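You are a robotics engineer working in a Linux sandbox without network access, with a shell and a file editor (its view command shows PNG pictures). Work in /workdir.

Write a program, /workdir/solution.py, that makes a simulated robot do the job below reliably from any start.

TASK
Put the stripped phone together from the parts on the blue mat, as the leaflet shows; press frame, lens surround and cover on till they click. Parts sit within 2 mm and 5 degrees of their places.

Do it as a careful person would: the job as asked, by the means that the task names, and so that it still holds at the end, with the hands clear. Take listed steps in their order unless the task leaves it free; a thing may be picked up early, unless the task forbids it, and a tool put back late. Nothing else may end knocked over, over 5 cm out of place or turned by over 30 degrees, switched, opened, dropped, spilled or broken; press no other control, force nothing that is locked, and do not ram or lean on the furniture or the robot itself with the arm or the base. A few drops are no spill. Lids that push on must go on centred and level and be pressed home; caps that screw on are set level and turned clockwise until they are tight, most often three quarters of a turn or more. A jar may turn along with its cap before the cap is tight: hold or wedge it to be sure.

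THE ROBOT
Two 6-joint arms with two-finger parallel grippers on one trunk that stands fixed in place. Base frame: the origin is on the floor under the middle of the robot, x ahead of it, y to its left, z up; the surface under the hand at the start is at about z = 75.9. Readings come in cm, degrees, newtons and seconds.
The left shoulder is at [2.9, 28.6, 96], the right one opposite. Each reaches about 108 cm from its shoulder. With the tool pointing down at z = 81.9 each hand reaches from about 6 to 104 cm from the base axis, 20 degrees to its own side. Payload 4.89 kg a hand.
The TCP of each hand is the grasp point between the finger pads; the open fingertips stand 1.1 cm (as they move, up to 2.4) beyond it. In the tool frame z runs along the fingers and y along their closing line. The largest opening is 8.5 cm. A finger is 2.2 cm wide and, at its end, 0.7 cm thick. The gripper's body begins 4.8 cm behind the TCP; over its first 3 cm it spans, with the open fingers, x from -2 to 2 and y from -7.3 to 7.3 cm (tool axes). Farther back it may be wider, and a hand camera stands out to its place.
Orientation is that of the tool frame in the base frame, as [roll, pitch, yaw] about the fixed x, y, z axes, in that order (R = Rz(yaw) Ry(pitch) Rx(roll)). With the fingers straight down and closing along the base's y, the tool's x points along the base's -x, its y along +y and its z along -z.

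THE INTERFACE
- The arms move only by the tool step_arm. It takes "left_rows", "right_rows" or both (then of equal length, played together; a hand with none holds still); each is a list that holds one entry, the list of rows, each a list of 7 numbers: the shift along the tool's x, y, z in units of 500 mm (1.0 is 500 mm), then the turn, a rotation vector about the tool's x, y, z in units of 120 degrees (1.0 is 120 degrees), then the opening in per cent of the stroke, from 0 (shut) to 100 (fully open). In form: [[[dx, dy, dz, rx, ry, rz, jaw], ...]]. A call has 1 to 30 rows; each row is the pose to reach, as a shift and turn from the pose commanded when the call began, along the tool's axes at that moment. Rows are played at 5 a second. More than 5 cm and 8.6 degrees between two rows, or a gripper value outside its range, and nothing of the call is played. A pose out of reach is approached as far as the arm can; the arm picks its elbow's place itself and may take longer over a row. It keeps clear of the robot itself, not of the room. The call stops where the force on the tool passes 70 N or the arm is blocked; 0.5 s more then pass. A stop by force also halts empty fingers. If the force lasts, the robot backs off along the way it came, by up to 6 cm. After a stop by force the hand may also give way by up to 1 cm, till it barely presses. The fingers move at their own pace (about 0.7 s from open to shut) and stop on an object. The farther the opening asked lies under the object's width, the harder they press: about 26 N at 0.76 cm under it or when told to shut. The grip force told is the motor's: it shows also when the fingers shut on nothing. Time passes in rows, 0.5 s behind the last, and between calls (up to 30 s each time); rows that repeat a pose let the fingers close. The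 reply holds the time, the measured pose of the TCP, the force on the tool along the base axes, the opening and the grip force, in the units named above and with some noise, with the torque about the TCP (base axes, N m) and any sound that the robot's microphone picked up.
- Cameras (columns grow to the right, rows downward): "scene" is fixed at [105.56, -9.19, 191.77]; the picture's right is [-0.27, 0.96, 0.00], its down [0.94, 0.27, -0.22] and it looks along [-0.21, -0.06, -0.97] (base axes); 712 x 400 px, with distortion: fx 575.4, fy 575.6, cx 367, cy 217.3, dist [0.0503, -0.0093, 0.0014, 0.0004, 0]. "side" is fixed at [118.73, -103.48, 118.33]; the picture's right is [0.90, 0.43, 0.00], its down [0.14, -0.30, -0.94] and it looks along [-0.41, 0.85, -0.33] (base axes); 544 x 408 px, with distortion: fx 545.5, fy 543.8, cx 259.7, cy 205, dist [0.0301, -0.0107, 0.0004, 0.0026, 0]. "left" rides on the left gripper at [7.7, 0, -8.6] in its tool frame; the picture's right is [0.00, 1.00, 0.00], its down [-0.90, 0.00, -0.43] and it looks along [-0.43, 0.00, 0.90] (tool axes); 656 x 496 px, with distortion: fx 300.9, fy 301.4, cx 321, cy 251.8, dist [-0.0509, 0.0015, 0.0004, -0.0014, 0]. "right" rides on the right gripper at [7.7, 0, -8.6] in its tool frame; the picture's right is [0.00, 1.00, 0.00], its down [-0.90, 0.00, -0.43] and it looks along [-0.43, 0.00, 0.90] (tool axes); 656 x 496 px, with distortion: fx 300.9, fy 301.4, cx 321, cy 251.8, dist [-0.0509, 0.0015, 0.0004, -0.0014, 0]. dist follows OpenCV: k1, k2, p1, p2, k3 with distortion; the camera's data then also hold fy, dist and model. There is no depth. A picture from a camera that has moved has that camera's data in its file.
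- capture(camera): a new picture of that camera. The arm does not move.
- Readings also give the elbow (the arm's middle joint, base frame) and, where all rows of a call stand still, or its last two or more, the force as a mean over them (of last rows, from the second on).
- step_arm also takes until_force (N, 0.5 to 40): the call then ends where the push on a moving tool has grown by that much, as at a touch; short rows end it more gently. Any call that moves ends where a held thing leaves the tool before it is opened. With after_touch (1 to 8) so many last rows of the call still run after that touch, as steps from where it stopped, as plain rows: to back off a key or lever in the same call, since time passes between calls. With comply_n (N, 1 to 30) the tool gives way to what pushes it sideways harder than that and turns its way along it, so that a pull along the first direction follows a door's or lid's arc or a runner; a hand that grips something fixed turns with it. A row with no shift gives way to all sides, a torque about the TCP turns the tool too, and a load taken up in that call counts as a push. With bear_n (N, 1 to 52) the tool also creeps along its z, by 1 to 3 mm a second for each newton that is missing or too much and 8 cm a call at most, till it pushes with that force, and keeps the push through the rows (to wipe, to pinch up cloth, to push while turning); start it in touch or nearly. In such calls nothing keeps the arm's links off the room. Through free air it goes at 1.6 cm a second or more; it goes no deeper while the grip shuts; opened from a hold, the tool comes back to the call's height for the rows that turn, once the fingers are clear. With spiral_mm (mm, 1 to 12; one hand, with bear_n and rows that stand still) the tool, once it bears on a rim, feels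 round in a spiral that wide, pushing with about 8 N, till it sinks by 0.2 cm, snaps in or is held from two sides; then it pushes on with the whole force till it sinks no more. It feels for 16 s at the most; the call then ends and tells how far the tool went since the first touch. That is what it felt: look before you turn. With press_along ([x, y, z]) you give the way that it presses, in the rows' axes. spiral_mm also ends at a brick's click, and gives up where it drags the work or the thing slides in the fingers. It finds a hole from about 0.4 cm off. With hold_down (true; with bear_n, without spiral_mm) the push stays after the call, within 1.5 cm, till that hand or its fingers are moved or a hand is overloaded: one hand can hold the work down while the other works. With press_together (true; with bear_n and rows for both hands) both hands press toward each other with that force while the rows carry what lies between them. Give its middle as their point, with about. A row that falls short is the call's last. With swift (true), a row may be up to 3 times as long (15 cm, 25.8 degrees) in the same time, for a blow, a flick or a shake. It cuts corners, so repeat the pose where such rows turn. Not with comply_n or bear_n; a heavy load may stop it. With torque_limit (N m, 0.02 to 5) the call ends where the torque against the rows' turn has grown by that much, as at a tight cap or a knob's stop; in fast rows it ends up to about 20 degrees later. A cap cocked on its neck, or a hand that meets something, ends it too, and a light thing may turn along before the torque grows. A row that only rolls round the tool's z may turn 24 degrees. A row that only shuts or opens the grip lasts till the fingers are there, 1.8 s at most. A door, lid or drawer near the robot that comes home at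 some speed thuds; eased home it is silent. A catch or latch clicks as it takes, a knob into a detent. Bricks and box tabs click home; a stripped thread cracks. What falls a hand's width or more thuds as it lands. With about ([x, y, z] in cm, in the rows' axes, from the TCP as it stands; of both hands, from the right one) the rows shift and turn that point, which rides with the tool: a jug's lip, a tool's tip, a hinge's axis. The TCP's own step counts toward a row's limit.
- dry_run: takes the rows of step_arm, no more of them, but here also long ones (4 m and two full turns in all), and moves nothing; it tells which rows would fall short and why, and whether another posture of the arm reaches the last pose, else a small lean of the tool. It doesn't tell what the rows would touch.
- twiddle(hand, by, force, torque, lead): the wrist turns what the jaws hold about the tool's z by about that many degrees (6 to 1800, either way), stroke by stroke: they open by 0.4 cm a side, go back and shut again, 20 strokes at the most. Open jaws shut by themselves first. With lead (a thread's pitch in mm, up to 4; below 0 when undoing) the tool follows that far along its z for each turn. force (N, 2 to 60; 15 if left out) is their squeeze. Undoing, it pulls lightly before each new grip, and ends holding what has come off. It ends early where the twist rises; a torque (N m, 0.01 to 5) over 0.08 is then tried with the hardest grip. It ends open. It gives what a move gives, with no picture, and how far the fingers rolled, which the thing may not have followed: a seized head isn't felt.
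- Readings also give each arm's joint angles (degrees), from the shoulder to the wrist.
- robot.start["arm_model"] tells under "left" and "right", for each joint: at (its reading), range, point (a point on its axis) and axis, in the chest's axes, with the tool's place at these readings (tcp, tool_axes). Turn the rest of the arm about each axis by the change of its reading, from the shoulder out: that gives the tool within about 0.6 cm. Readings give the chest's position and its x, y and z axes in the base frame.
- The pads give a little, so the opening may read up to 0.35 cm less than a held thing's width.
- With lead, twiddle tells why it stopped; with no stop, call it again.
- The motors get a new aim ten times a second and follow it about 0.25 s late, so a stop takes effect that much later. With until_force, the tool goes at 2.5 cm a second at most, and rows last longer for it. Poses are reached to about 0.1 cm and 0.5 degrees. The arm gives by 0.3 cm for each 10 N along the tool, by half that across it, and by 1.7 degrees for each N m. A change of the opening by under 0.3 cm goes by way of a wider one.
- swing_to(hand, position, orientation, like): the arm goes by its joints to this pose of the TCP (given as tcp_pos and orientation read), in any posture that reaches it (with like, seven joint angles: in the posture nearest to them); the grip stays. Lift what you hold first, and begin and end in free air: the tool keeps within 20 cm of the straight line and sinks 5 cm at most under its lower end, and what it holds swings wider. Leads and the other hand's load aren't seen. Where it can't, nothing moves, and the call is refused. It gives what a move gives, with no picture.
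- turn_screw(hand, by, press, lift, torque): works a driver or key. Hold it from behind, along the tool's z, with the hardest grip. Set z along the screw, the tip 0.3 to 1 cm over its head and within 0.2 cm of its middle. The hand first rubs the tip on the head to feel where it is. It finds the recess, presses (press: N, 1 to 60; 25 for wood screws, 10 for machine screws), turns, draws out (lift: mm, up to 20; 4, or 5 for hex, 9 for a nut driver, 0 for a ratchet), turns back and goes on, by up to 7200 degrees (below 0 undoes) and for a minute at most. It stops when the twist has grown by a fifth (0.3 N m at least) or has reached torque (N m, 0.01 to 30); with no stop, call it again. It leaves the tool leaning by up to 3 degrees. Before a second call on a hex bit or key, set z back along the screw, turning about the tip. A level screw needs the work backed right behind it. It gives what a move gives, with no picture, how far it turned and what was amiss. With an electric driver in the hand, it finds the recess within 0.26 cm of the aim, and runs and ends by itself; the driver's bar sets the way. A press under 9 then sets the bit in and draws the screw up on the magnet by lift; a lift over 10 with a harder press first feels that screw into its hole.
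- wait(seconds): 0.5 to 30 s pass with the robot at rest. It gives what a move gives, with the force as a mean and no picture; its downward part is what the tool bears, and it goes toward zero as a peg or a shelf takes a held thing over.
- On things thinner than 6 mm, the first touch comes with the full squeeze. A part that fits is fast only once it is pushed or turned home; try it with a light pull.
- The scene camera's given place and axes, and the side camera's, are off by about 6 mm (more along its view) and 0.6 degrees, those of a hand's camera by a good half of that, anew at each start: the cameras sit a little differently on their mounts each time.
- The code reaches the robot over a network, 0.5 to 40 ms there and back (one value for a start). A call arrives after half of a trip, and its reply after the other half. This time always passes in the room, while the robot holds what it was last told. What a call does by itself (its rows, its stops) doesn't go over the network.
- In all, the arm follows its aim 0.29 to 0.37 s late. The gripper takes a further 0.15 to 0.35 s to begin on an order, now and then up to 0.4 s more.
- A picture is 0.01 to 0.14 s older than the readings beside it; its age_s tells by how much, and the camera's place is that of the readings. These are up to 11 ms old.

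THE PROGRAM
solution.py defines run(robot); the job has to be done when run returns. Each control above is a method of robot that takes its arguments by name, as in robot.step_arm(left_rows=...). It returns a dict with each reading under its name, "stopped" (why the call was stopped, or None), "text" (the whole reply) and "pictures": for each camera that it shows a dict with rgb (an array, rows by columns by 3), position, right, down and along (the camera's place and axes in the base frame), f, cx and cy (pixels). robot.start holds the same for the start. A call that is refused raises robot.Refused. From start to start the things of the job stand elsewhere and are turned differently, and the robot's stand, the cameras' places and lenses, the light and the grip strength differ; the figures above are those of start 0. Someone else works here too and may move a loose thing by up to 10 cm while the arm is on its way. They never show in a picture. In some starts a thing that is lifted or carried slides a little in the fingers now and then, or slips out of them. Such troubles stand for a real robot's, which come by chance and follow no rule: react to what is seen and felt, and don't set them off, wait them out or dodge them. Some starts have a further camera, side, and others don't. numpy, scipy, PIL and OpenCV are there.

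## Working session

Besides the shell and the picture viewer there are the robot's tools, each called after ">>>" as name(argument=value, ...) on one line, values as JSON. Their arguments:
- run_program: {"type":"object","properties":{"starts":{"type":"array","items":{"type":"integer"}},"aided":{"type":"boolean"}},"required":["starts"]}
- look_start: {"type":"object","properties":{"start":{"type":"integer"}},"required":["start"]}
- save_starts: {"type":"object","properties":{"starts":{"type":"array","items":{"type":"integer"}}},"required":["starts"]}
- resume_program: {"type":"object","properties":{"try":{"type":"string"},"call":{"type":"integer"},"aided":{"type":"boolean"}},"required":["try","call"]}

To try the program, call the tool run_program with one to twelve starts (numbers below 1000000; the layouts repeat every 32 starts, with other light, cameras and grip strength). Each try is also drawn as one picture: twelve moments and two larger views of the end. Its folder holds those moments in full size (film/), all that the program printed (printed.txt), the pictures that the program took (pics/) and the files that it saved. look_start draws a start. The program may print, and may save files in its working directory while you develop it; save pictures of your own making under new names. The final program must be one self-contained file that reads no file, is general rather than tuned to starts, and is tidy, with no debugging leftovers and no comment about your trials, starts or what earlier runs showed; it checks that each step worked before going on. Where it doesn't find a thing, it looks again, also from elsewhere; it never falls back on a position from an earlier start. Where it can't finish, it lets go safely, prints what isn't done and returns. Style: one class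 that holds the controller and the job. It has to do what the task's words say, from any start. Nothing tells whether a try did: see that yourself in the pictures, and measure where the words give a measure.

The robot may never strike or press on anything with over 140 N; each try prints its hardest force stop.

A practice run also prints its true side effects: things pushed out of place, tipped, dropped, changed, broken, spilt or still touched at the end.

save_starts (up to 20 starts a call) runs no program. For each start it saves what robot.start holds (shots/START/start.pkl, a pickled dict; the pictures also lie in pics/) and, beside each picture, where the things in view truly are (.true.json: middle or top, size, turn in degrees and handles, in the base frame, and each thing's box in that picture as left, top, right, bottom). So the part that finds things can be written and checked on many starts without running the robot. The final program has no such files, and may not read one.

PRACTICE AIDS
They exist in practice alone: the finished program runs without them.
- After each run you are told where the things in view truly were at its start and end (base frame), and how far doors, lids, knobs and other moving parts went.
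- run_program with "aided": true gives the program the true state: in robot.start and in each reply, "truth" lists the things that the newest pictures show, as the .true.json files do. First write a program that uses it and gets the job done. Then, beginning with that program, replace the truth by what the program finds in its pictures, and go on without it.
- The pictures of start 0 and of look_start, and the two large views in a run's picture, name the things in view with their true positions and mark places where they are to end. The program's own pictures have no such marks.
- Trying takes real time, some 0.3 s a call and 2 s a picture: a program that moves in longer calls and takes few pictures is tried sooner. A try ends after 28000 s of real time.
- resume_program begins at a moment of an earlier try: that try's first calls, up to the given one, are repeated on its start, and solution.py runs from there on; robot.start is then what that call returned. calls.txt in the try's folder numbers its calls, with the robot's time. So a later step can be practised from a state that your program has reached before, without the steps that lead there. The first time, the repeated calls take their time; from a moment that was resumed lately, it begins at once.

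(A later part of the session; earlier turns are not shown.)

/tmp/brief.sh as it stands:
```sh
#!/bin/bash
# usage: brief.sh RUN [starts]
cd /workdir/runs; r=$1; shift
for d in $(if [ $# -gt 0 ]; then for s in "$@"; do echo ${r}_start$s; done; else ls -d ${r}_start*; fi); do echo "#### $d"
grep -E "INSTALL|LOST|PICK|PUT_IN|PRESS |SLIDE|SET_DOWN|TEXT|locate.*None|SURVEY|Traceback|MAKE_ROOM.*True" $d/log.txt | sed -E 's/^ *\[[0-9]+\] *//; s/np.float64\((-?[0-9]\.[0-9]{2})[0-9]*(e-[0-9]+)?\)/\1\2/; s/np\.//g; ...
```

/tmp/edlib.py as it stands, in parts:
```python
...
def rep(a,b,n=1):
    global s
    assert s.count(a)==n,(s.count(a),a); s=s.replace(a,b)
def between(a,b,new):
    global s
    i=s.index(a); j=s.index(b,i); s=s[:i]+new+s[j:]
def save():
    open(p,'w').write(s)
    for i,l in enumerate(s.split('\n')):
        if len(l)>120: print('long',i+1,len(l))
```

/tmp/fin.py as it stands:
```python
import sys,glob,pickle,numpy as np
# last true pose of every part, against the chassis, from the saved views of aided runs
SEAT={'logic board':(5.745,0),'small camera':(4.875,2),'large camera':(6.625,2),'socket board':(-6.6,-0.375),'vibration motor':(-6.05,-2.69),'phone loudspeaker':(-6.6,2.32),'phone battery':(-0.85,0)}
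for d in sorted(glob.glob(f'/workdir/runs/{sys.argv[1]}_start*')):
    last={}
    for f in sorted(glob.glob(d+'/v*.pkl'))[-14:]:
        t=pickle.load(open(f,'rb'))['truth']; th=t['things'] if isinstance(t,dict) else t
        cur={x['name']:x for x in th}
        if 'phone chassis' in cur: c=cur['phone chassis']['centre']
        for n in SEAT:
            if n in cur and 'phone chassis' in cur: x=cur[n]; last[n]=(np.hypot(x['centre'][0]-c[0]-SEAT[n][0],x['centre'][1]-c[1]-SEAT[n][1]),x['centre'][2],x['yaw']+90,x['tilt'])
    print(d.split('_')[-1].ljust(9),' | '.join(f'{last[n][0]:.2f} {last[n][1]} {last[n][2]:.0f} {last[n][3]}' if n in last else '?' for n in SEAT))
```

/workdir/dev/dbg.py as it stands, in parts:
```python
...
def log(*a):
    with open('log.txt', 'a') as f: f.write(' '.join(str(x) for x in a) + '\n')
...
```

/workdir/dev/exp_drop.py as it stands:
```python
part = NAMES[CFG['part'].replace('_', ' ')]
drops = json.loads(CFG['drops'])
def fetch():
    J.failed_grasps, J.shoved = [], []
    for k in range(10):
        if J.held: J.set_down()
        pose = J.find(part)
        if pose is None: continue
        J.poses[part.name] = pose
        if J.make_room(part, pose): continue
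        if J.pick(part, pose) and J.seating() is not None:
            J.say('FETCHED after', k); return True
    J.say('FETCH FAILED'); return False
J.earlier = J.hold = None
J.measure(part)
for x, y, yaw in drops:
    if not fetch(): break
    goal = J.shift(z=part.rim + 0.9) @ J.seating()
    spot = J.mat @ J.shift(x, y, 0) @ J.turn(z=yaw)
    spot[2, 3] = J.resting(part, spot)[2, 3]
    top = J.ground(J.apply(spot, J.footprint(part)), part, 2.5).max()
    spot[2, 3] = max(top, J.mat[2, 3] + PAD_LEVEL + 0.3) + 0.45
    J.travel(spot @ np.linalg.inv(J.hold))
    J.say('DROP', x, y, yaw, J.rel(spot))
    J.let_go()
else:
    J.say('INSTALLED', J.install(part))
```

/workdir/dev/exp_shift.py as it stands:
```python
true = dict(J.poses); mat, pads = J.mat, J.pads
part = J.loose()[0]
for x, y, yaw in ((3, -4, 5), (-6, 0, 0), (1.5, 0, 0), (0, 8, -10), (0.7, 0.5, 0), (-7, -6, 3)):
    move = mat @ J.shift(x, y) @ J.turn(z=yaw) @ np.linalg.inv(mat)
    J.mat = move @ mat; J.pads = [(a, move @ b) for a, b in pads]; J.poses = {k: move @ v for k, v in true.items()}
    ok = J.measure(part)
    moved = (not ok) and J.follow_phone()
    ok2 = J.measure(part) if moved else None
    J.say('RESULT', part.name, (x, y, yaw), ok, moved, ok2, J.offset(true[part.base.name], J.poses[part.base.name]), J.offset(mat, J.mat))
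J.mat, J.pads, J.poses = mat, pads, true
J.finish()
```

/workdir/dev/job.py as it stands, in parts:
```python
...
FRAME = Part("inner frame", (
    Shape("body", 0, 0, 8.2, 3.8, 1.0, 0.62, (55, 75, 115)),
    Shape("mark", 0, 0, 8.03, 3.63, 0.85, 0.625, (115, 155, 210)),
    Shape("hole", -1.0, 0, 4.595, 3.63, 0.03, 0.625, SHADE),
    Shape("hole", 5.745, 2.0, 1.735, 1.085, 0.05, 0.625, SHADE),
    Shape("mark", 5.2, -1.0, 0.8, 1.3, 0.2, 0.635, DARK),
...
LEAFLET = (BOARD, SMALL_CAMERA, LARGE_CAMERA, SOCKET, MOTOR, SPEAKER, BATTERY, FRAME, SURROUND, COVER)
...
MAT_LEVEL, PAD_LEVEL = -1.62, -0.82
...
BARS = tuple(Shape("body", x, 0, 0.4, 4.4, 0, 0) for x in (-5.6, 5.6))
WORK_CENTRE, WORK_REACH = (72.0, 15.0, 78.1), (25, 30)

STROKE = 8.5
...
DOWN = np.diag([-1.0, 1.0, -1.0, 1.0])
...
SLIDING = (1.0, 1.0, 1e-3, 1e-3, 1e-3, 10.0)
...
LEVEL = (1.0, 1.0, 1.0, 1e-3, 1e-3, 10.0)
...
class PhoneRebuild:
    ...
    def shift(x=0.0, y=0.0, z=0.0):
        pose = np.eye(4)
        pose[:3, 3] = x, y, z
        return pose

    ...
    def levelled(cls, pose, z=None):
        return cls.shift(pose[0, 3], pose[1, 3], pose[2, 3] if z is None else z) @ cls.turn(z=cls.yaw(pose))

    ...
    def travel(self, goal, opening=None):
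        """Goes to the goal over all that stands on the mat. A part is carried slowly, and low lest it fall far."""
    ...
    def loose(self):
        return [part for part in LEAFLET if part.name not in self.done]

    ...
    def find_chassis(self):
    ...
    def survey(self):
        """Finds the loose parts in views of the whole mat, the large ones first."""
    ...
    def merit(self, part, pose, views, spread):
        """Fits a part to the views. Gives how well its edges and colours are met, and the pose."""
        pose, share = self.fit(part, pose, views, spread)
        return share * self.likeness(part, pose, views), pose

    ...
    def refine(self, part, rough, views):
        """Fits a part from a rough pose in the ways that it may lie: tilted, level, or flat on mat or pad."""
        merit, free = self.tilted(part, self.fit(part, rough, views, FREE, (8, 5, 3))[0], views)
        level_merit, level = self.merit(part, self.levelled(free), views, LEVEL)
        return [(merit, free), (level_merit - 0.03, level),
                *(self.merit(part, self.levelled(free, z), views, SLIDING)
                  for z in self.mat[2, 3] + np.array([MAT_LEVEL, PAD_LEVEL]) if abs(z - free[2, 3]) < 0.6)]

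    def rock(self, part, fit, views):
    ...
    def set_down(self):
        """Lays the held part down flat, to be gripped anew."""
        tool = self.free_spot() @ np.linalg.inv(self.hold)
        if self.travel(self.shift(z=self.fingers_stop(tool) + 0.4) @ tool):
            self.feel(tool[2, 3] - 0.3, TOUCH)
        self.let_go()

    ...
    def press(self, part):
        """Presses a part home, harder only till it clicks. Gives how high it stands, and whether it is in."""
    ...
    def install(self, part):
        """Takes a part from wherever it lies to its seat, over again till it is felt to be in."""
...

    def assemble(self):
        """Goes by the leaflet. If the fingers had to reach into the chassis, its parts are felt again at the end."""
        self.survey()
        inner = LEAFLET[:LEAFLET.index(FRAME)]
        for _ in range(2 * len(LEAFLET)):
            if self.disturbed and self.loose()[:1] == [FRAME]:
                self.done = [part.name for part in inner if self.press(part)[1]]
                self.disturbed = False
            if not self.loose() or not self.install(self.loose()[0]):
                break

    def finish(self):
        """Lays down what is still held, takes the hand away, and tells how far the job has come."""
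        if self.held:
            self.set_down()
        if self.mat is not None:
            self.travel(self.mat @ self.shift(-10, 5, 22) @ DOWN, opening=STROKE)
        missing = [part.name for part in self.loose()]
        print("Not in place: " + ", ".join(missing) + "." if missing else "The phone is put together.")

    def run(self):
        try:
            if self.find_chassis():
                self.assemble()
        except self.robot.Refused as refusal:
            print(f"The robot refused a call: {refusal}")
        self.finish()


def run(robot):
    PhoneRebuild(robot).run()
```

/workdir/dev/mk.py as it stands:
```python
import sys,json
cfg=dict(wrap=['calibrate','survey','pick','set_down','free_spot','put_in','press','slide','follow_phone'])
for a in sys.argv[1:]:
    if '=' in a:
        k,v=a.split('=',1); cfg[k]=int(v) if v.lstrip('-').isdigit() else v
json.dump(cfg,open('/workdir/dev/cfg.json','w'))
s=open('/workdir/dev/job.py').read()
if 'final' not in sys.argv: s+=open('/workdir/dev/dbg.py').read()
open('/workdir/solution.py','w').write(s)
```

```bash
cd /workdir; python3 /tmp/fin.py 027; /tmp/brief.sh 027
```

```text
start64   0.05 78.3 0 0 | 0.03 78.4 0 0 | 0.10 78.4 0 0 | 0.10 78.3 0 0 | 0.05 78.3 2 0 | 0.10 78.3 -1 0 | 0.05 78.3 0 0
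start65   0.04 78.3 0 0 | 0.03 78.4 0 0 | 0.02 78.4 0 0 | 0.02 78.3 0 0 | 0.12 78.3 0 0 | 0.02 78.3 1 0 | 0.05 78.3 0 0
start66   0.04 78.3 0 0 | 0.08 78.4 0 0 | 0.12 78.4 0 0 | 0.02 78.3 0 0 | 0.12 78.3 1 0 | 0.02 78.3 0 0 | 0.05 78.3 0 0
start67   0.11 78.3 0 0 | 0.08 78.4 1 0 | 0.02 78.4 0 0 | 0.03 78.3 0 0 | 0.12 78.3 1 0 | 0.02 78.3 0 0 | 0.05 78.3 0 0
start69   0.04 78.3 0 0 | 0.13 78.4 0 0 | 0.12 78.4 0 0 | 0.10 78.3 0 0 | 0.05 78.3 0 0 | 0.02 78.3 -1 0 | 0.05 78.3 0 0
start70   0.11 78.3 0 0 | 0.03 78.4 0 0 | 0.13 78.4 0 0 | 0.10 78.3 0 0 | 0.05 78.3 0 0 | 0.13 78.3 1 0 | 0.11 78.3 0 0
start71   0.11 78.3 0 0 | 0.13 78.4 0 0 | 0.16 78.4 0 0 | 0.03 78.3 0 0 | 0.05 78.3 0 0 | 0.02 78.3 0 0 | 0.11 78.3 0 0
start72   0.05 78.3 0 0 | 0.03 78.4 0 0 | 0.08 78.4 0 0 | 0.12 78.3 0 0 | 0.10 78.3 0 0 | 0.10 78.3 -1 0 | 0.05 78.3 0 0
start73   0.04 78.3 0 0 | 0.08 78.4 0 0 | 0.02 78.4 0 0 | 0.12 78.3 1 0 | 0.12 78.3 0 0 | 0.12 78.3 0 0 | 0.05 78.3 0 0
start74   0.04 78.3 0 0 | 0.03 78.4 0 0 | 0.02 78.4 1 0 | 0.03 78.3 0 0 | 0.05 78.3 0 0 | 0.02 78.3 1 0 | 0.05 78.3 0 0
start75   0.11 78.3 0 0 | 0.08 78.4 0 0 | 0.02 78.4 0 0 | 0.03 78.3 0 0 | 0.05 78.3 0 0 | 0.08 78.3 0 0 | 0.05 78.3 0 0
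start76   0.05 78.3 0 0 | 0.08 78.4 0 0 | 0.03 78.4 0 0 | 0.02 78.3 0 0 | 0.12 78.3 0 0 | 0.12 78.3 -1 0 | 0.05 78.3 0 0
#### 027_start64
survey |50: P I 0.01 |131: P i D P I 0.00 |241: P i D P I 0.01 |353: P I -0.02 |418: P I -0.00 |477: P i D P I 0.02 |598: <left> LOST(-2.524,-12.468) p-FAIL P I -0.00 |688: P snap I -0.02 |740: P I snap -0.00 |791: P I snap -0.01 

#### 027_start65
survey |49: P I -0.00 |140: P i D P I -0.00 |256: P I -0.00 |309: P I 0.15! S -0.00 |398: P I -0.00 |454: P I 0.05 |513: P I -0.01 |567: P snap I -0.03 |631: P I snap -0.01 |694: P I snap -0.01 

#### 027_start66
survey |49: P i D P I 0.00 |182: P i D P I -0.01 |285: P i D P I 0.02 |385: P i D P I 0.01 |502: P i D P I 0.02 |601: P i D P I -0.00 |707: P I -0.00 |762: P snap I 0.00 |815: P I snap 0.01 |878: P I snap 0.01 

#### 027_start67
survey |51: P I -0.00 |133: P i D P I -0.00 |237: P i D P I -0.00 |330: P I -0.02 |382: P I -0.02 |434: P I -0.02 |489: P I -0.02 |545: P snap I -0.03 |602: P I snap -0.02 |654: P I snap -0.01 

#### 027_start69
survey |47: P I 0.00 |140: P I -0.00 |196: P I 0.00 |263: P I -0.00 |339: P I -0.00 |410: P I 0.01 |473: <left> LOST(-2.452,-12.491) p-FAIL P I 0.01 |574: P snap I 0.00 |638: P <left> LOST(-0.413,-11.994) i P I snap 0.03 |734: P I snap 0.01 

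#### 027_start70
survey |52: P I 0.03 |142: P i D P I -0.00 |259: P I 0.00 |321: P I -0.01 |392: P I 0.01 |445: P I 0.04 |495: P I 0.00 |570: P snap I 0.01 |623: P I snap 0.04 |680: P I snap -0.00 

#### 027_start71
survey |45: P I -0.01 |140: P i D P I -0.04 |248: P I -0.02 |309: P I -0.02 |384: P I -0.02 |444: P I 0.21! S -0.01 |512: P I -0.02 |578: P snap I -0.04 |633: P I snap -0.02 |684: P I snap -0.03 

#### 027_start72
survey |47: P I -0.01 |139: P i D P I -0.00 |251: P i D P I 0.23! S -0.01 |364: P I -0.03 |439: P I -0.02 |492: P i D P I 0.00 |597: P I -0.00 |650: P snap I -0.03 |706: P snap pop I snap 0.00 |758: P I snap -0.00 

#### 027_start73
survey |48: P I -0.01 |151: P i D P I 0.25! S 0.00 |272: P i D P I 0.01 |383: P I -0.04 |461: P I -0.02 |533: P i D P I 0.01 |645: P I -0.00 |702: P snap I 0.01 |762: P I snap -0.00 |833: P I snap 0.00 

#### 027_start74
survey |49: P i D P I 0.00 |202: P i D P I -0.02 |321: P i D P I 0.01 |426: P i D P I -0.00 |555: P i D P I -0.00 |660: P i D P I 0.02 |774: P I -0.00 |841: P snap I 0.00 |904: P I snap 0.01 |971: P I snap -0.01 

#### 027_start75
survey |52: P I 0.03 |142: P i D P I -0.01 |256: P i D P I 0.02 |369: P I -0.00 |447: P I 0.01 |511: P i D P I 0.02 |649: P I 0.00 |712: P I snap 0.01 |778: P I snap 0.02 |840: P I snap 0.01 

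#### 027_start76
survey |50: P I 0.02 |128: P I -0.00 |195: P I 0.00 |243: P I -0.01 |310: P I -0.02 |370: P I 0.01 |437: P I -0.00 |487: P I snap -0.00 |537: P I snap 0.00 |589: P I snap -0.01 
```

```bash
cd /workdir/runs; for d in 027_start64 027_start69; do n=$(grep -m1 -E "LOST battery" $d/log.txt | sed -E 's/^\[([0-9]+)\].*/\1/'); echo $d $n; grep -B7 -m1 "LOST battery" $d/log.txt | cut -c1-260; sed -n "/^$((n-2)) /,/^$((n+1)) /p" $d/steps.txt | cut -c1-210; grep -A22 -m1 "LOST battery" $d/log.txt | grep -E "locate|grip |TRUTH" | cut -c1-150; done; echo; grep -h -A1 -E "grip 5\.[0-9]+ -> " 027*/log.txt | grep grip | cut -c1-100
```

```text
027_start64 344
[335]  accept 0.81 [ -2.524 -12.492  -0.759  -0.      0.     -0.12 ]
[335] locate battery -> [ -2.524 -12.492  -0.759  -0.      0.     -0.12 ] [75.222 -3.522 77.353]
[335]  grasp (array([ 0.   ,  0.   ,  1.892,  0.   , -0.   ,  0.   ]), 5.87, 0.0)
[339]  feel(2.5) False x3 tips=-0.542 at [ -2.532 -12.432] [-0.02, 0.04, 0.08] catches 0
[342]  settle x3 err [-0.008  0.02   0.021] [-0.2    0.    -0.038] F=0.0
[343]  grip 5.22 -> 5.88 g=30.2 F=[0.11, 0.04, 0.06] tips=-0.755
  [344] TEXT stopped in row 4 (left hand): the held thing left the tool; the commanded pose is now the measured one stopped in row 4 (left hand): the held thing left the tool; the commanded pose is now the measured one
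[344]  !!! LOST battery [ -2.524 -12.468  -0.82    0.      0.     -0.082]
342 t=627.5 p=[75.27, -3.49, 79.27] o=[179.8, 0.0, 180.0] F=[-0.11, 0.34, 0.01] M=[0.0, 0.06, 0.01] w=6.72 g=0.0 from=[75.28 -3.49 79.23] rows=4
343 t=629.8 p=[75.27, -3.49, 79.29] o=[179.9, 0.0, 180.0] F=[0.11, 0.04, 0.06] M=[0.01, -0.02, -0.02] w=5.88 g=30.2 from=[75.29 -3.5  79.22] rows=3
344 t=631.6 p=[75.27, -3.49, 80.31] o=[179.9, 0.0, 180.0] F=[-0.6, -0.4, 0.1] M=[-0.03, -0.02, -0.02] w=5.24 g=0.0 from=[75.29 -3.5  79.22] rows=4
345 t=632.8 p=[75.27, -3.49, 80.32] o=[179.9, 0.0, 180.0] F=[0.16, -0.04, -0.05] M=[0.01, -0.03, -0.05] w=5.84 g=0.0 from=[75.27 -3.49 80.31] rows=3
[345]  grip 5.84 -> 5.84 g=0.0 F=[0.16, -0.04, -0.05] tips=0.266
[355] locate battery -> [ -2.506 -12.449  -0.783   0.      0.     -0.104] [75.239 -3.48  77.329]
[362]  grip 5.22 -> 5.86 g=30.1 F=[0.2, -0.03, 0.0] tips=-0.835
[364]     TRUTH phone battery ([75.4, -3.5, 78.5], -90.0, 0, [78.3, 78.8])
027_start69 288
[277]  accept 0.82 [ -2.462 -12.483  -0.82   -0.      0.     -0.004]
[277] locate battery -> [ -2.462 -12.483  -0.82   -0.      0.     -0.004] [70.384 11.518 77.294]
[277]  grasp (array([ 0.   ,  0.   ,  1.892,  0.   , -0.   ,  0.   ]), 5.87, 0.0)
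[281]  feel(2.5) False x3 tips=-0.606 at [ -2.599 -12.361] [0.02, -0.29, 0.06] catches 0
[286]  settle x5 err [-0.017 -0.018  0.   ] [ 0.    -0.1    0.099] F=-0.1
[287]  grip 5.22 -> 5.92 g=14.5 F=[0.12, 0.15, 0.08] tips=-0.838
  [288] TEXT stopped in row 4 (left hand): the held thing left the tool; the commanded pose is now the measured one stopped in row 4 (left hand): the held thing left the tool; the commanded pose is now the measured one
[288]  !!! LOST battery [ -2.452 -12.491  -0.82    0.      0.     -0.104]
286 t=507.8 p=[70.28, 11.49, 79.19] o=[180.0, 0.1, 179.8] F=[-0.1, -0.17, -0.09] M=[0.02, 0.02, 0.04] w=6.64 g=0.0 from=[70.37 11.47 79.24] rows=4
287 t=510.1 p=[70.28, 11.49, 79.2] o=[180.0, 0.1, 179.8] F=[0.12, 0.15, 0.08] M=[-0.06, -0.04, -0.03] w=5.92 g=14.5 from=[70.38 11.5  79.27] rows=3
288 t=512.3 p=[70.29, 11.5, 80.28] o=[180.0, 0.1, 179.8] F=[0.2, 0.3, -0.8] M=[0.0, -0.01, 0.0] w=5.25 g=0.1 from=[70.38 11.5  79.27] rows=4
289 t=514.0 p=[70.29, 11.5, 80.28] o=[180.0, 0.1, 179.8] F=[0.01, 0.06, -0.04] M=[0.01, 0.02, -0.02] w=5.84 g=0.1 from=[70.29 11.5  80.28] rows=3
[289]  grip 5.85 -> 5.84 g=0.1 F=[0.01, 0.06, -0.04] tips=0.223
[299] locate battery -> [ -2.47  -12.505  -0.82    0.     -0.     -0.199] [70.376 11.496 77.294]
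[306]  grip 5.22 -> 5.92 g=16.0 F=[-0.01, 0.19, -0.08] tips=-0.826
[308]     TRUTH phone battery ([70.3, 11.5, 78.6], -90.0, 0, [78.3, 78.8])

[343]  grip 5.22 -> 5.88 g=30.2 F=[0.11, 0.04, 0.06] tips=-0.755
[345]  grip 5.84 -> 5.84 g=0.0 F=[0.16, -0.04, -0.05] tips=0.266
[362]  grip 5.22 -> 5.86 g=30.1 F=[0.2, -0.03, 0.0] tips=-0.835
[287]  grip 5.22 -> 5.89 g=26.4 F=[0.27, -0.11, 0.17] tips=-0.826
[397]  grip 5.22 -> 5.88 g=23.8 F=[0.0, 0.0, 0.22] tips=-0.850
[285]  grip 5.22 -> 5.89 g=35.9 F=[-0.09, -0.01, 0.04] tips=-0.814
[287]  grip 5.22 -> 5.92 g=14.5 F=[0.12, 0.15, 0.08] tips=-0.838
[289]  grip 5.85 -> 5.84 g=0.1 F=[0.01, 0.06, -0.04] tips=0.223
[306]  grip 5.22 -> 5.92 g=16.0 F=[-0.01, 0.19, -0.08] tips=-0.826
[291]  grip 5.22 -> 5.85 g=23.0 F=[-0.21, -0.27, 0.27] tips=-0.853
[311]  grip 5.22 -> 5.88 g=20.6 F=[0.07, -0.09, 0.18] tips=-0.822
[351]  grip 5.22 -> 5.88 g=20.6 F=[-0.16, 0.09, 1.11] tips=-0.873
[371]  grip 5.22 -> 5.93 g=17.6 F=[-0.01, -0.12, 0.22] tips=-0.830
[434]  grip 5.22 -> 5.88 g=34.9 F=[-0.17, 0.02, 0.1] tips=-0.810
[364]  grip 5.22 -> 5.9 g=22.5 F=[0.05, 0.46, 0.44] tips=-0.813
[254]  grip 5.22 -> 5.86 g=16.5 F=[0.01, -0.07, 0.02] tips=-0.867
```

```bash
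cd /workdir; ls; ls -S /tmp/*.png | head -30; grep -l leaflet -r /tmp/*.py dev/*.py | head
```

```text
dev
pics
runs
shots
solution.py
start0
/tmp/cal.png
/tmp/gal.png
/tmp/one.png
/tmp/a.png
/tmp/m.png
/tmp/gal5.png
/tmp/gal2.png
/tmp/gal4.png
/tmp/gal3.png
/tmp/gal1.png
/tmp/gal0.png
/tmp/clear.py
/tmp/lean2.py
/tmp/s.py
/tmp/t_view.py
dev/job.py
dev/job_v3.py
dev/job_v4.py
dev/job_v5.py
```

View /workdir/runs/027_start69/film.png

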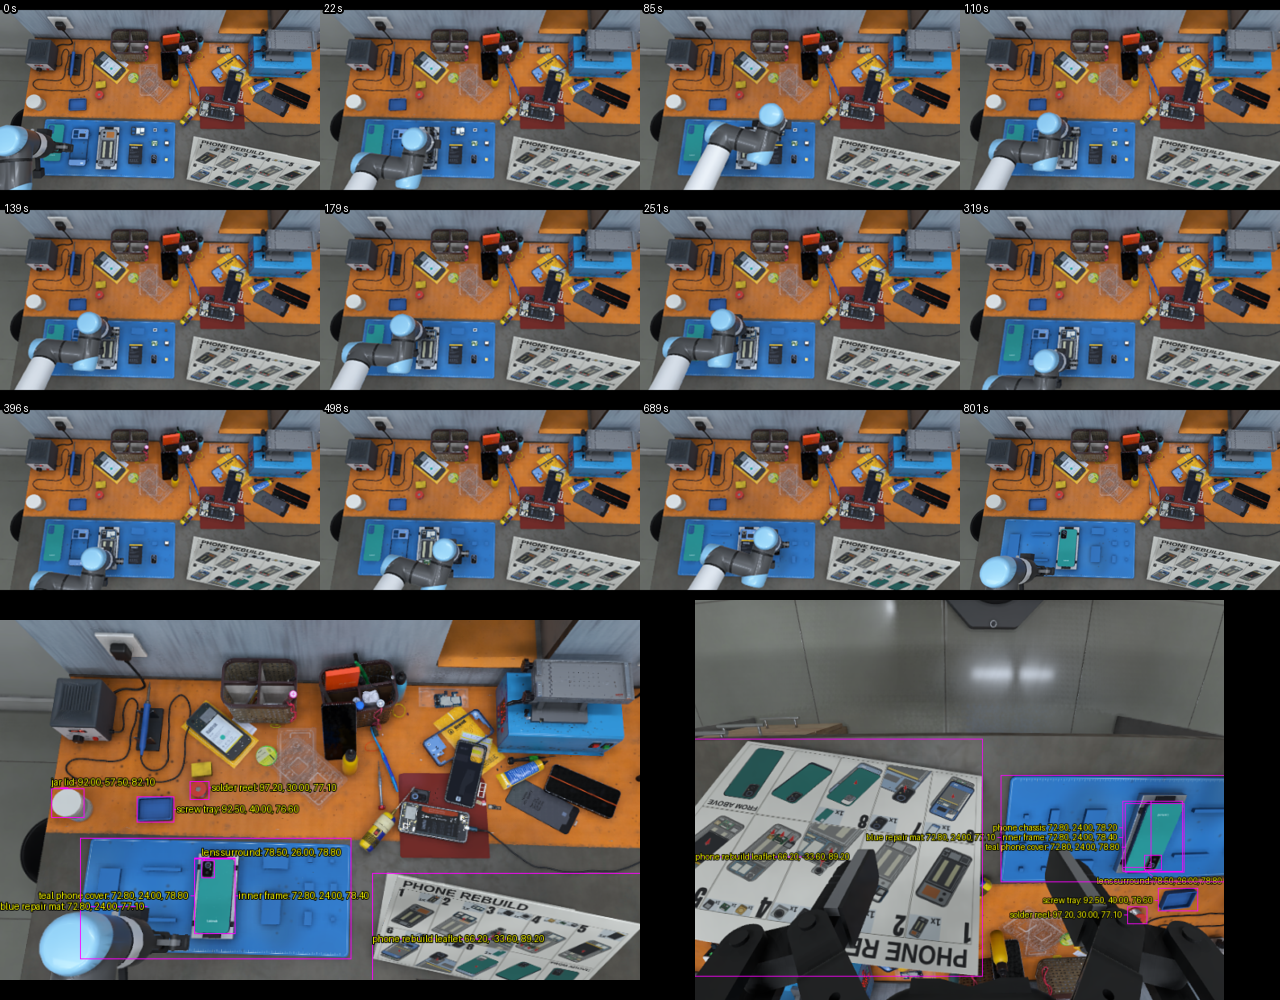

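```bash
cd /workdir; ls pics | head; python3 - <<'E'
import cv2,numpy as np,glob
ims=[]
for s in (0,3,8):
    im=cv2.imread(f'shots/{s}/pics/000_right.png') if glob.glob(f'shots/{s}/pics/000_right.png') else None
    print(s,glob.glob(f'shots/{s}/pics/*.png'))
im=cv2.imread(sorted(glob.glob('shots/0/pics/*right*.png'))[0]); im=cv2.rotate(im,cv2.ROTATE_180)
cv2.imwrite('/tmp/leaf.png',cv2.resize(im,None,fx=2.2,fy=2.2,interpolation=cv2.INTER_CUBIC))
E
```

```text
a.png
b.png
c.png
fing.png
l0.png
l1.png
l2.png
l3.png
l4.png
l5.png
0 ['shots/0/pics/000_scene.png', 'shots/0/pics/000_left.png', 'shots/0/pics/000_right.png', 'shots/0/pics/000_side.png']
3 ['shots/3/pics/000_scene.png', 'shots/3/pics/000_left.png', 'shots/3/pics/000_right.png', 'shots/3/pics/000_side.png']
8 ['shots/8/pics/000_scene.png', 'shots/8/pics/000_left.png', 'shots/8/pics/000_right.png', 'shots/8/pics/000_side.png']
```

View /tmp/leaf.png

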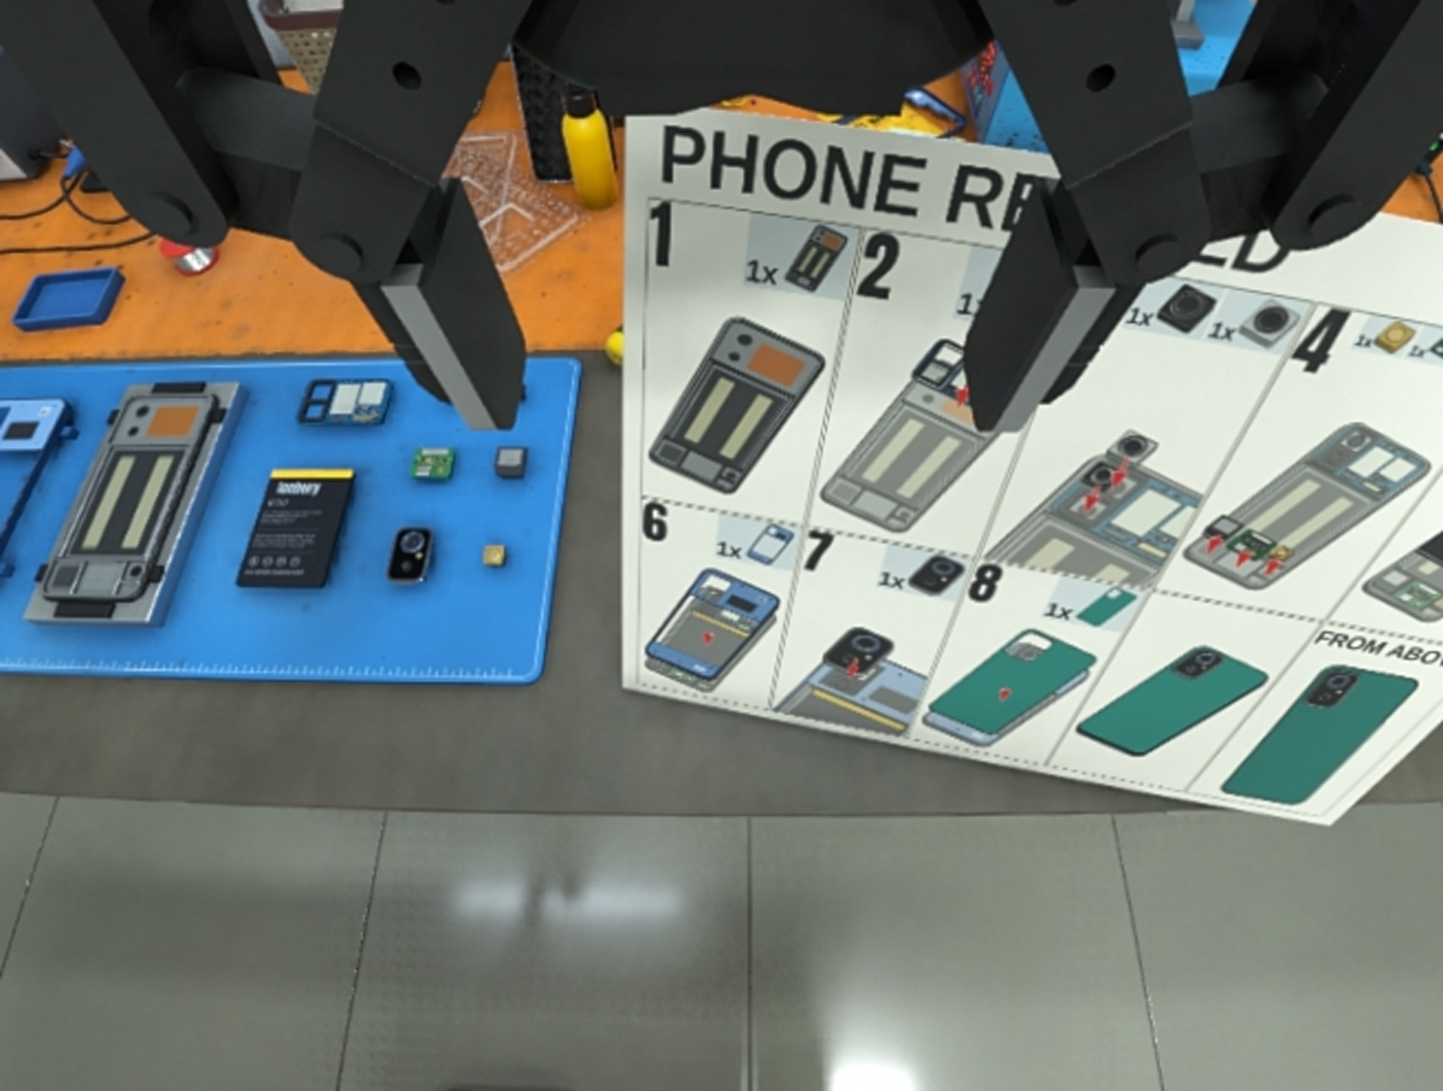

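```bash
cd /workdir/runs; for d in 018* 019* 021* 025* 027*; do n=$(grep -c "SURVEY" $d/log.txt); [ "$n" -gt 1 ] && { echo "## $d $n"; grep -E "INSTALL|SURVEY|locate|LOST" $d/log.txt | grep -B3 -A1 "SURVEY" | tail -n +3 | cut -c1-120 | head -12; }; done 2>/dev/null | head -60; python3 - <<'E'
import glob,re,numpy as np
HOME={'logic board':(7.8,-13),'large camera':(8.5,-20.8),'small camera':(8.5,-25.8),'socket board':(2.5,-20.8),'loudspeaker':(2.5,-26.3),'vibration motor':(-4.5,-26.3),'battery':(-2.5,-12.5),'inner frame':(0,12.8),'lens surround':(-4.5,-20.8),'cover':(1.8,24.3)}
n=0
for d in sorted(glob.glob('/workdir/runs/*/log.txt')):
    seen=set()
    for l in open(d):
        m=re.match(r'\[\d+\] locate (.*?) -> \[([^\]]*)\]',l)
        if m and m[1] not in seen:
            seen.add(m[1]); p=np.array(m[2].split(),float); n+=1
            if np.hypot(*(p[:2]-HOME[m[1]]))>0.6: print(d[14:-8],m[1],p,HOME[m[1]])
print(n)
E
```

```text
## 018_start10 2
--
[61] locate logic board -> [-9.984 -9.927 -1.62  -0.     0.     0.356] [72.834 -0.929 76.517]
[84] === INSTALL small camera t 162.0
[90] locate small camera -> None None
[97] SURVEY  -> None
[100] locate small camera -> None None
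## 018_start13 2
--
[180] === INSTALL socket board t 303.8
[189] locate socket board -> [  2.504 -20.797  -0.82    0.     -0.     -0.213] [80.331  3.146 77.301]
[236] locate socket board -> None None
[242] SURVEY  -> None
[248] locate socket board -> [-6.889 -0.378  0.45   0.    -0.     0.299] [70.936 23.565 78.57 ]
## 019_start0 2
--
[265] locate loudspeaker -> [  2.482 -26.292  -0.82   -0.     -0.     -0.213] [ 80.313 -17.269  77.332]
[290] locate loudspeaker -> [ -0.454 -19.051  -1.62   -0.     -0.      1.209] [ 77.377 -10.028  76.532]
[304] locate loudspeaker -> None None
[310] SURVEY  -> None
[316] locate loudspeaker -> [ -0.06  -25.795  -1.62   -0.     -0.     -5.746] [ 77.772 -16.772  76.532]
## 019_start14 2
--
[138] locate small camera -> [ 4.55  -7.917 -1.62  -0.     0.    -1.245] [87.324  6.124 76.508]
[160] === INSTALL large camera t 306.6
[169] locate large camera -> None None
[175] SURVEY  -> None
[181] locate large camera -> None None
## 019_start19 4
--
[91] locate small camera -> [ 4.481 -7.941 -1.319 -0.    -0.     1.438] [77.359 10.955 76.807]
[108] locate small camera -> [ 4.491 -8.257 -1.184 -0.    -0.     1.808] [77.369 10.638 76.942]
[126] locate small camera -> [ 4.494 -8.274 -1.227 -0.    -0.     3.739] [77.372 10.621 76.899]
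[141] SURVEY  -> None
[149] locate small camera -> [  6.022  -4.269  -0.792 -32.272  -5.452  -1.275] [78.896 14.628 77.334]
--
[177]  !!! LOST small camera [ 5.826 -3.019  0.3   -0.    -0.    -0.505]
[186] locate small camera -> [ 8.625 -1.246 -0.17  -0.    -0.     0.03 ] [81.495 17.654 77.957]
[202] locate small camera -> [ 9.41  -6.147 -0.82  -0.    -0.    -7.011] [82.286 12.755 77.306]
[224] SURVEY  -> None
[232] locate small camera -> [  9.371  -6.314  -0.79   -4.393  18.351 -11.19 ] [82.247 12.587 77.336]
## 019_start2 2
--
[137] locate small camera -> [ 4.564 -7.962 -1.62   0.    -0.     0.593] [82.317 -4.001 76.517]
[161] === INSTALL large camera t 294.9
[170] locate large camera -> None None
[177] SURVEY  -> None
[183] locate large camera -> None None
## 019_start25 8
--
[204] locate small camera -> [ 4.475  2.279 -0.317 -0.     0.     4.073] [87.317  6.204 77.835]
[215] === INSTALL large camera t 436.2
[224] locate large camera -> None None
[231] SURVEY  -> None
[237] locate large camera -> None None
--
[278] locate large camera -> [ 6.832  1.833 -0.285 -0.     0.    -0.032] [89.672  5.744 77.867]
[294] locate large camera -> [ 6.856  1.841 -0.411 -0.     0.     0.27 ] [89.695  5.752 77.741]
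[310] locate large camera -> [ 6.78   1.577 -0.134 -0.     0.     0.29 ] [89.618  5.489 78.018]
[324] SURVEY  -> None
018_start10 small camera [ 8.57  -1.404 -0.091  0.536 24.795 -0.724] (8.5, -25.8)
019_start14 large camera [ 6.64   2.058 -0.37  -0.     0.     0.17 ] (8.5, -20.8)
019_start2 large camera [ 6.622  2.031 -0.202  0.    -0.     0.208] (8.5, -20.8)
019_start25 large camera [ 6.945  1.768 -0.327 -0.     0.     0.139] (8.5, -20.8)
396
```

```bash
cd /workdir; python3 - <<'E'
exec(open('/tmp/edlib.py').read())
rep('''        level_merit, level = self.merit(part, self.levelled(free), views, LEVEL)
        return [(merit, free), (level_merit - 0.03, level),
                *(self.merit(part, self.levelled(free, z), views, SLIDING)
                  for z in self.mat[2, 3] + np.array([MAT_LEVEL, PAD_LEVEL]) if abs(z - free[2, 3]) < 0.6)]
''','''        level_merit, level = self.merit(part, self.levelled(free), views, LEVEL)
        floors = self.mat[2, 3] + np.array([MAT_LEVEL, PAD_LEVEL])
        return [(merit, free), (level_merit - (0.1 if np.abs(floors - level[2, 3]).min() < 0.12 else 0.03), level),
                *(self.merit(part, self.levelled(free, z), views, SLIDING) for z in floors if abs(z - free[2, 3]) < 0.6)]
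''')
rep('''                *(self.merit(part, self.levelled(free, z), views, SLIDING) for z in floors if abs(z - free[2, 3]) < 0.6)]
''','''                *(self.merit(part, self.levelled(free, z), views, SLIDING)
                  for z in floors if abs(z - free[2, 3]) < 0.6)]
''')
rep('''WORK_CENTRE, WORK_REACH = (72.0, 15.0, 78.1), (25, 30)
''','''# The part of the bench that is searched for the chassis: its middle at the height of the fixture, and its half size.
WORK_CENTRE, WORK_REACH = (72.0, 15.0, 78.1), (25, 30)
''')
between('    def assemble(self):','def run(robot):','''    def assemble(self):
        """Goes by the leaflet. If the fingers had to reach into the chassis, its parts are felt again at the end."""
        if not self.find_chassis():
            return
        self.survey()
        inner = LEAFLET[:LEAFLET.index(FRAME)]
        for _ in range(2 * len(LEAFLET)):
            if self.disturbed and self.loose()[:1] == [FRAME]:
                self.done = [part.name for part in inner if self.press(part)[1]]
                self.disturbed = False
            if not self.loose() or not self.install(self.loose()[0]):
                break

    def withdraw(self):
        """Lays down what is still held and takes the hand away."""
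        if self.held:
            self.set_down()
        if self.mat is not None:
            self.travel(self.mat @ self.shift(-10, 5, 22) @ DOWN, opening=STROKE)

    def run(self):
        for stage in (self.assemble, self.withdraw):
            try:
                stage()
            except self.robot.Refused as refusal:
                print(f"The robot refused a call: {refusal}")
        missing = [part.name for part in self.loose()]
        print("Not in place: " + ", ".join(missing) + "." if missing else "The phone is put together.")


''')
save()
E
sed -i 's/J.finish()/J.withdraw()/' dev/dbg.py dev/exp_drops.py dev/exp_shift.py dev/exp_drop.py; python3 dev/mk.py; python3 -m pyflakes dev/job.py 2>&1 | head; rm -rf runs/018_* runs/02[2346]_*
```

```text
python3.13: No module named pyflakes
```

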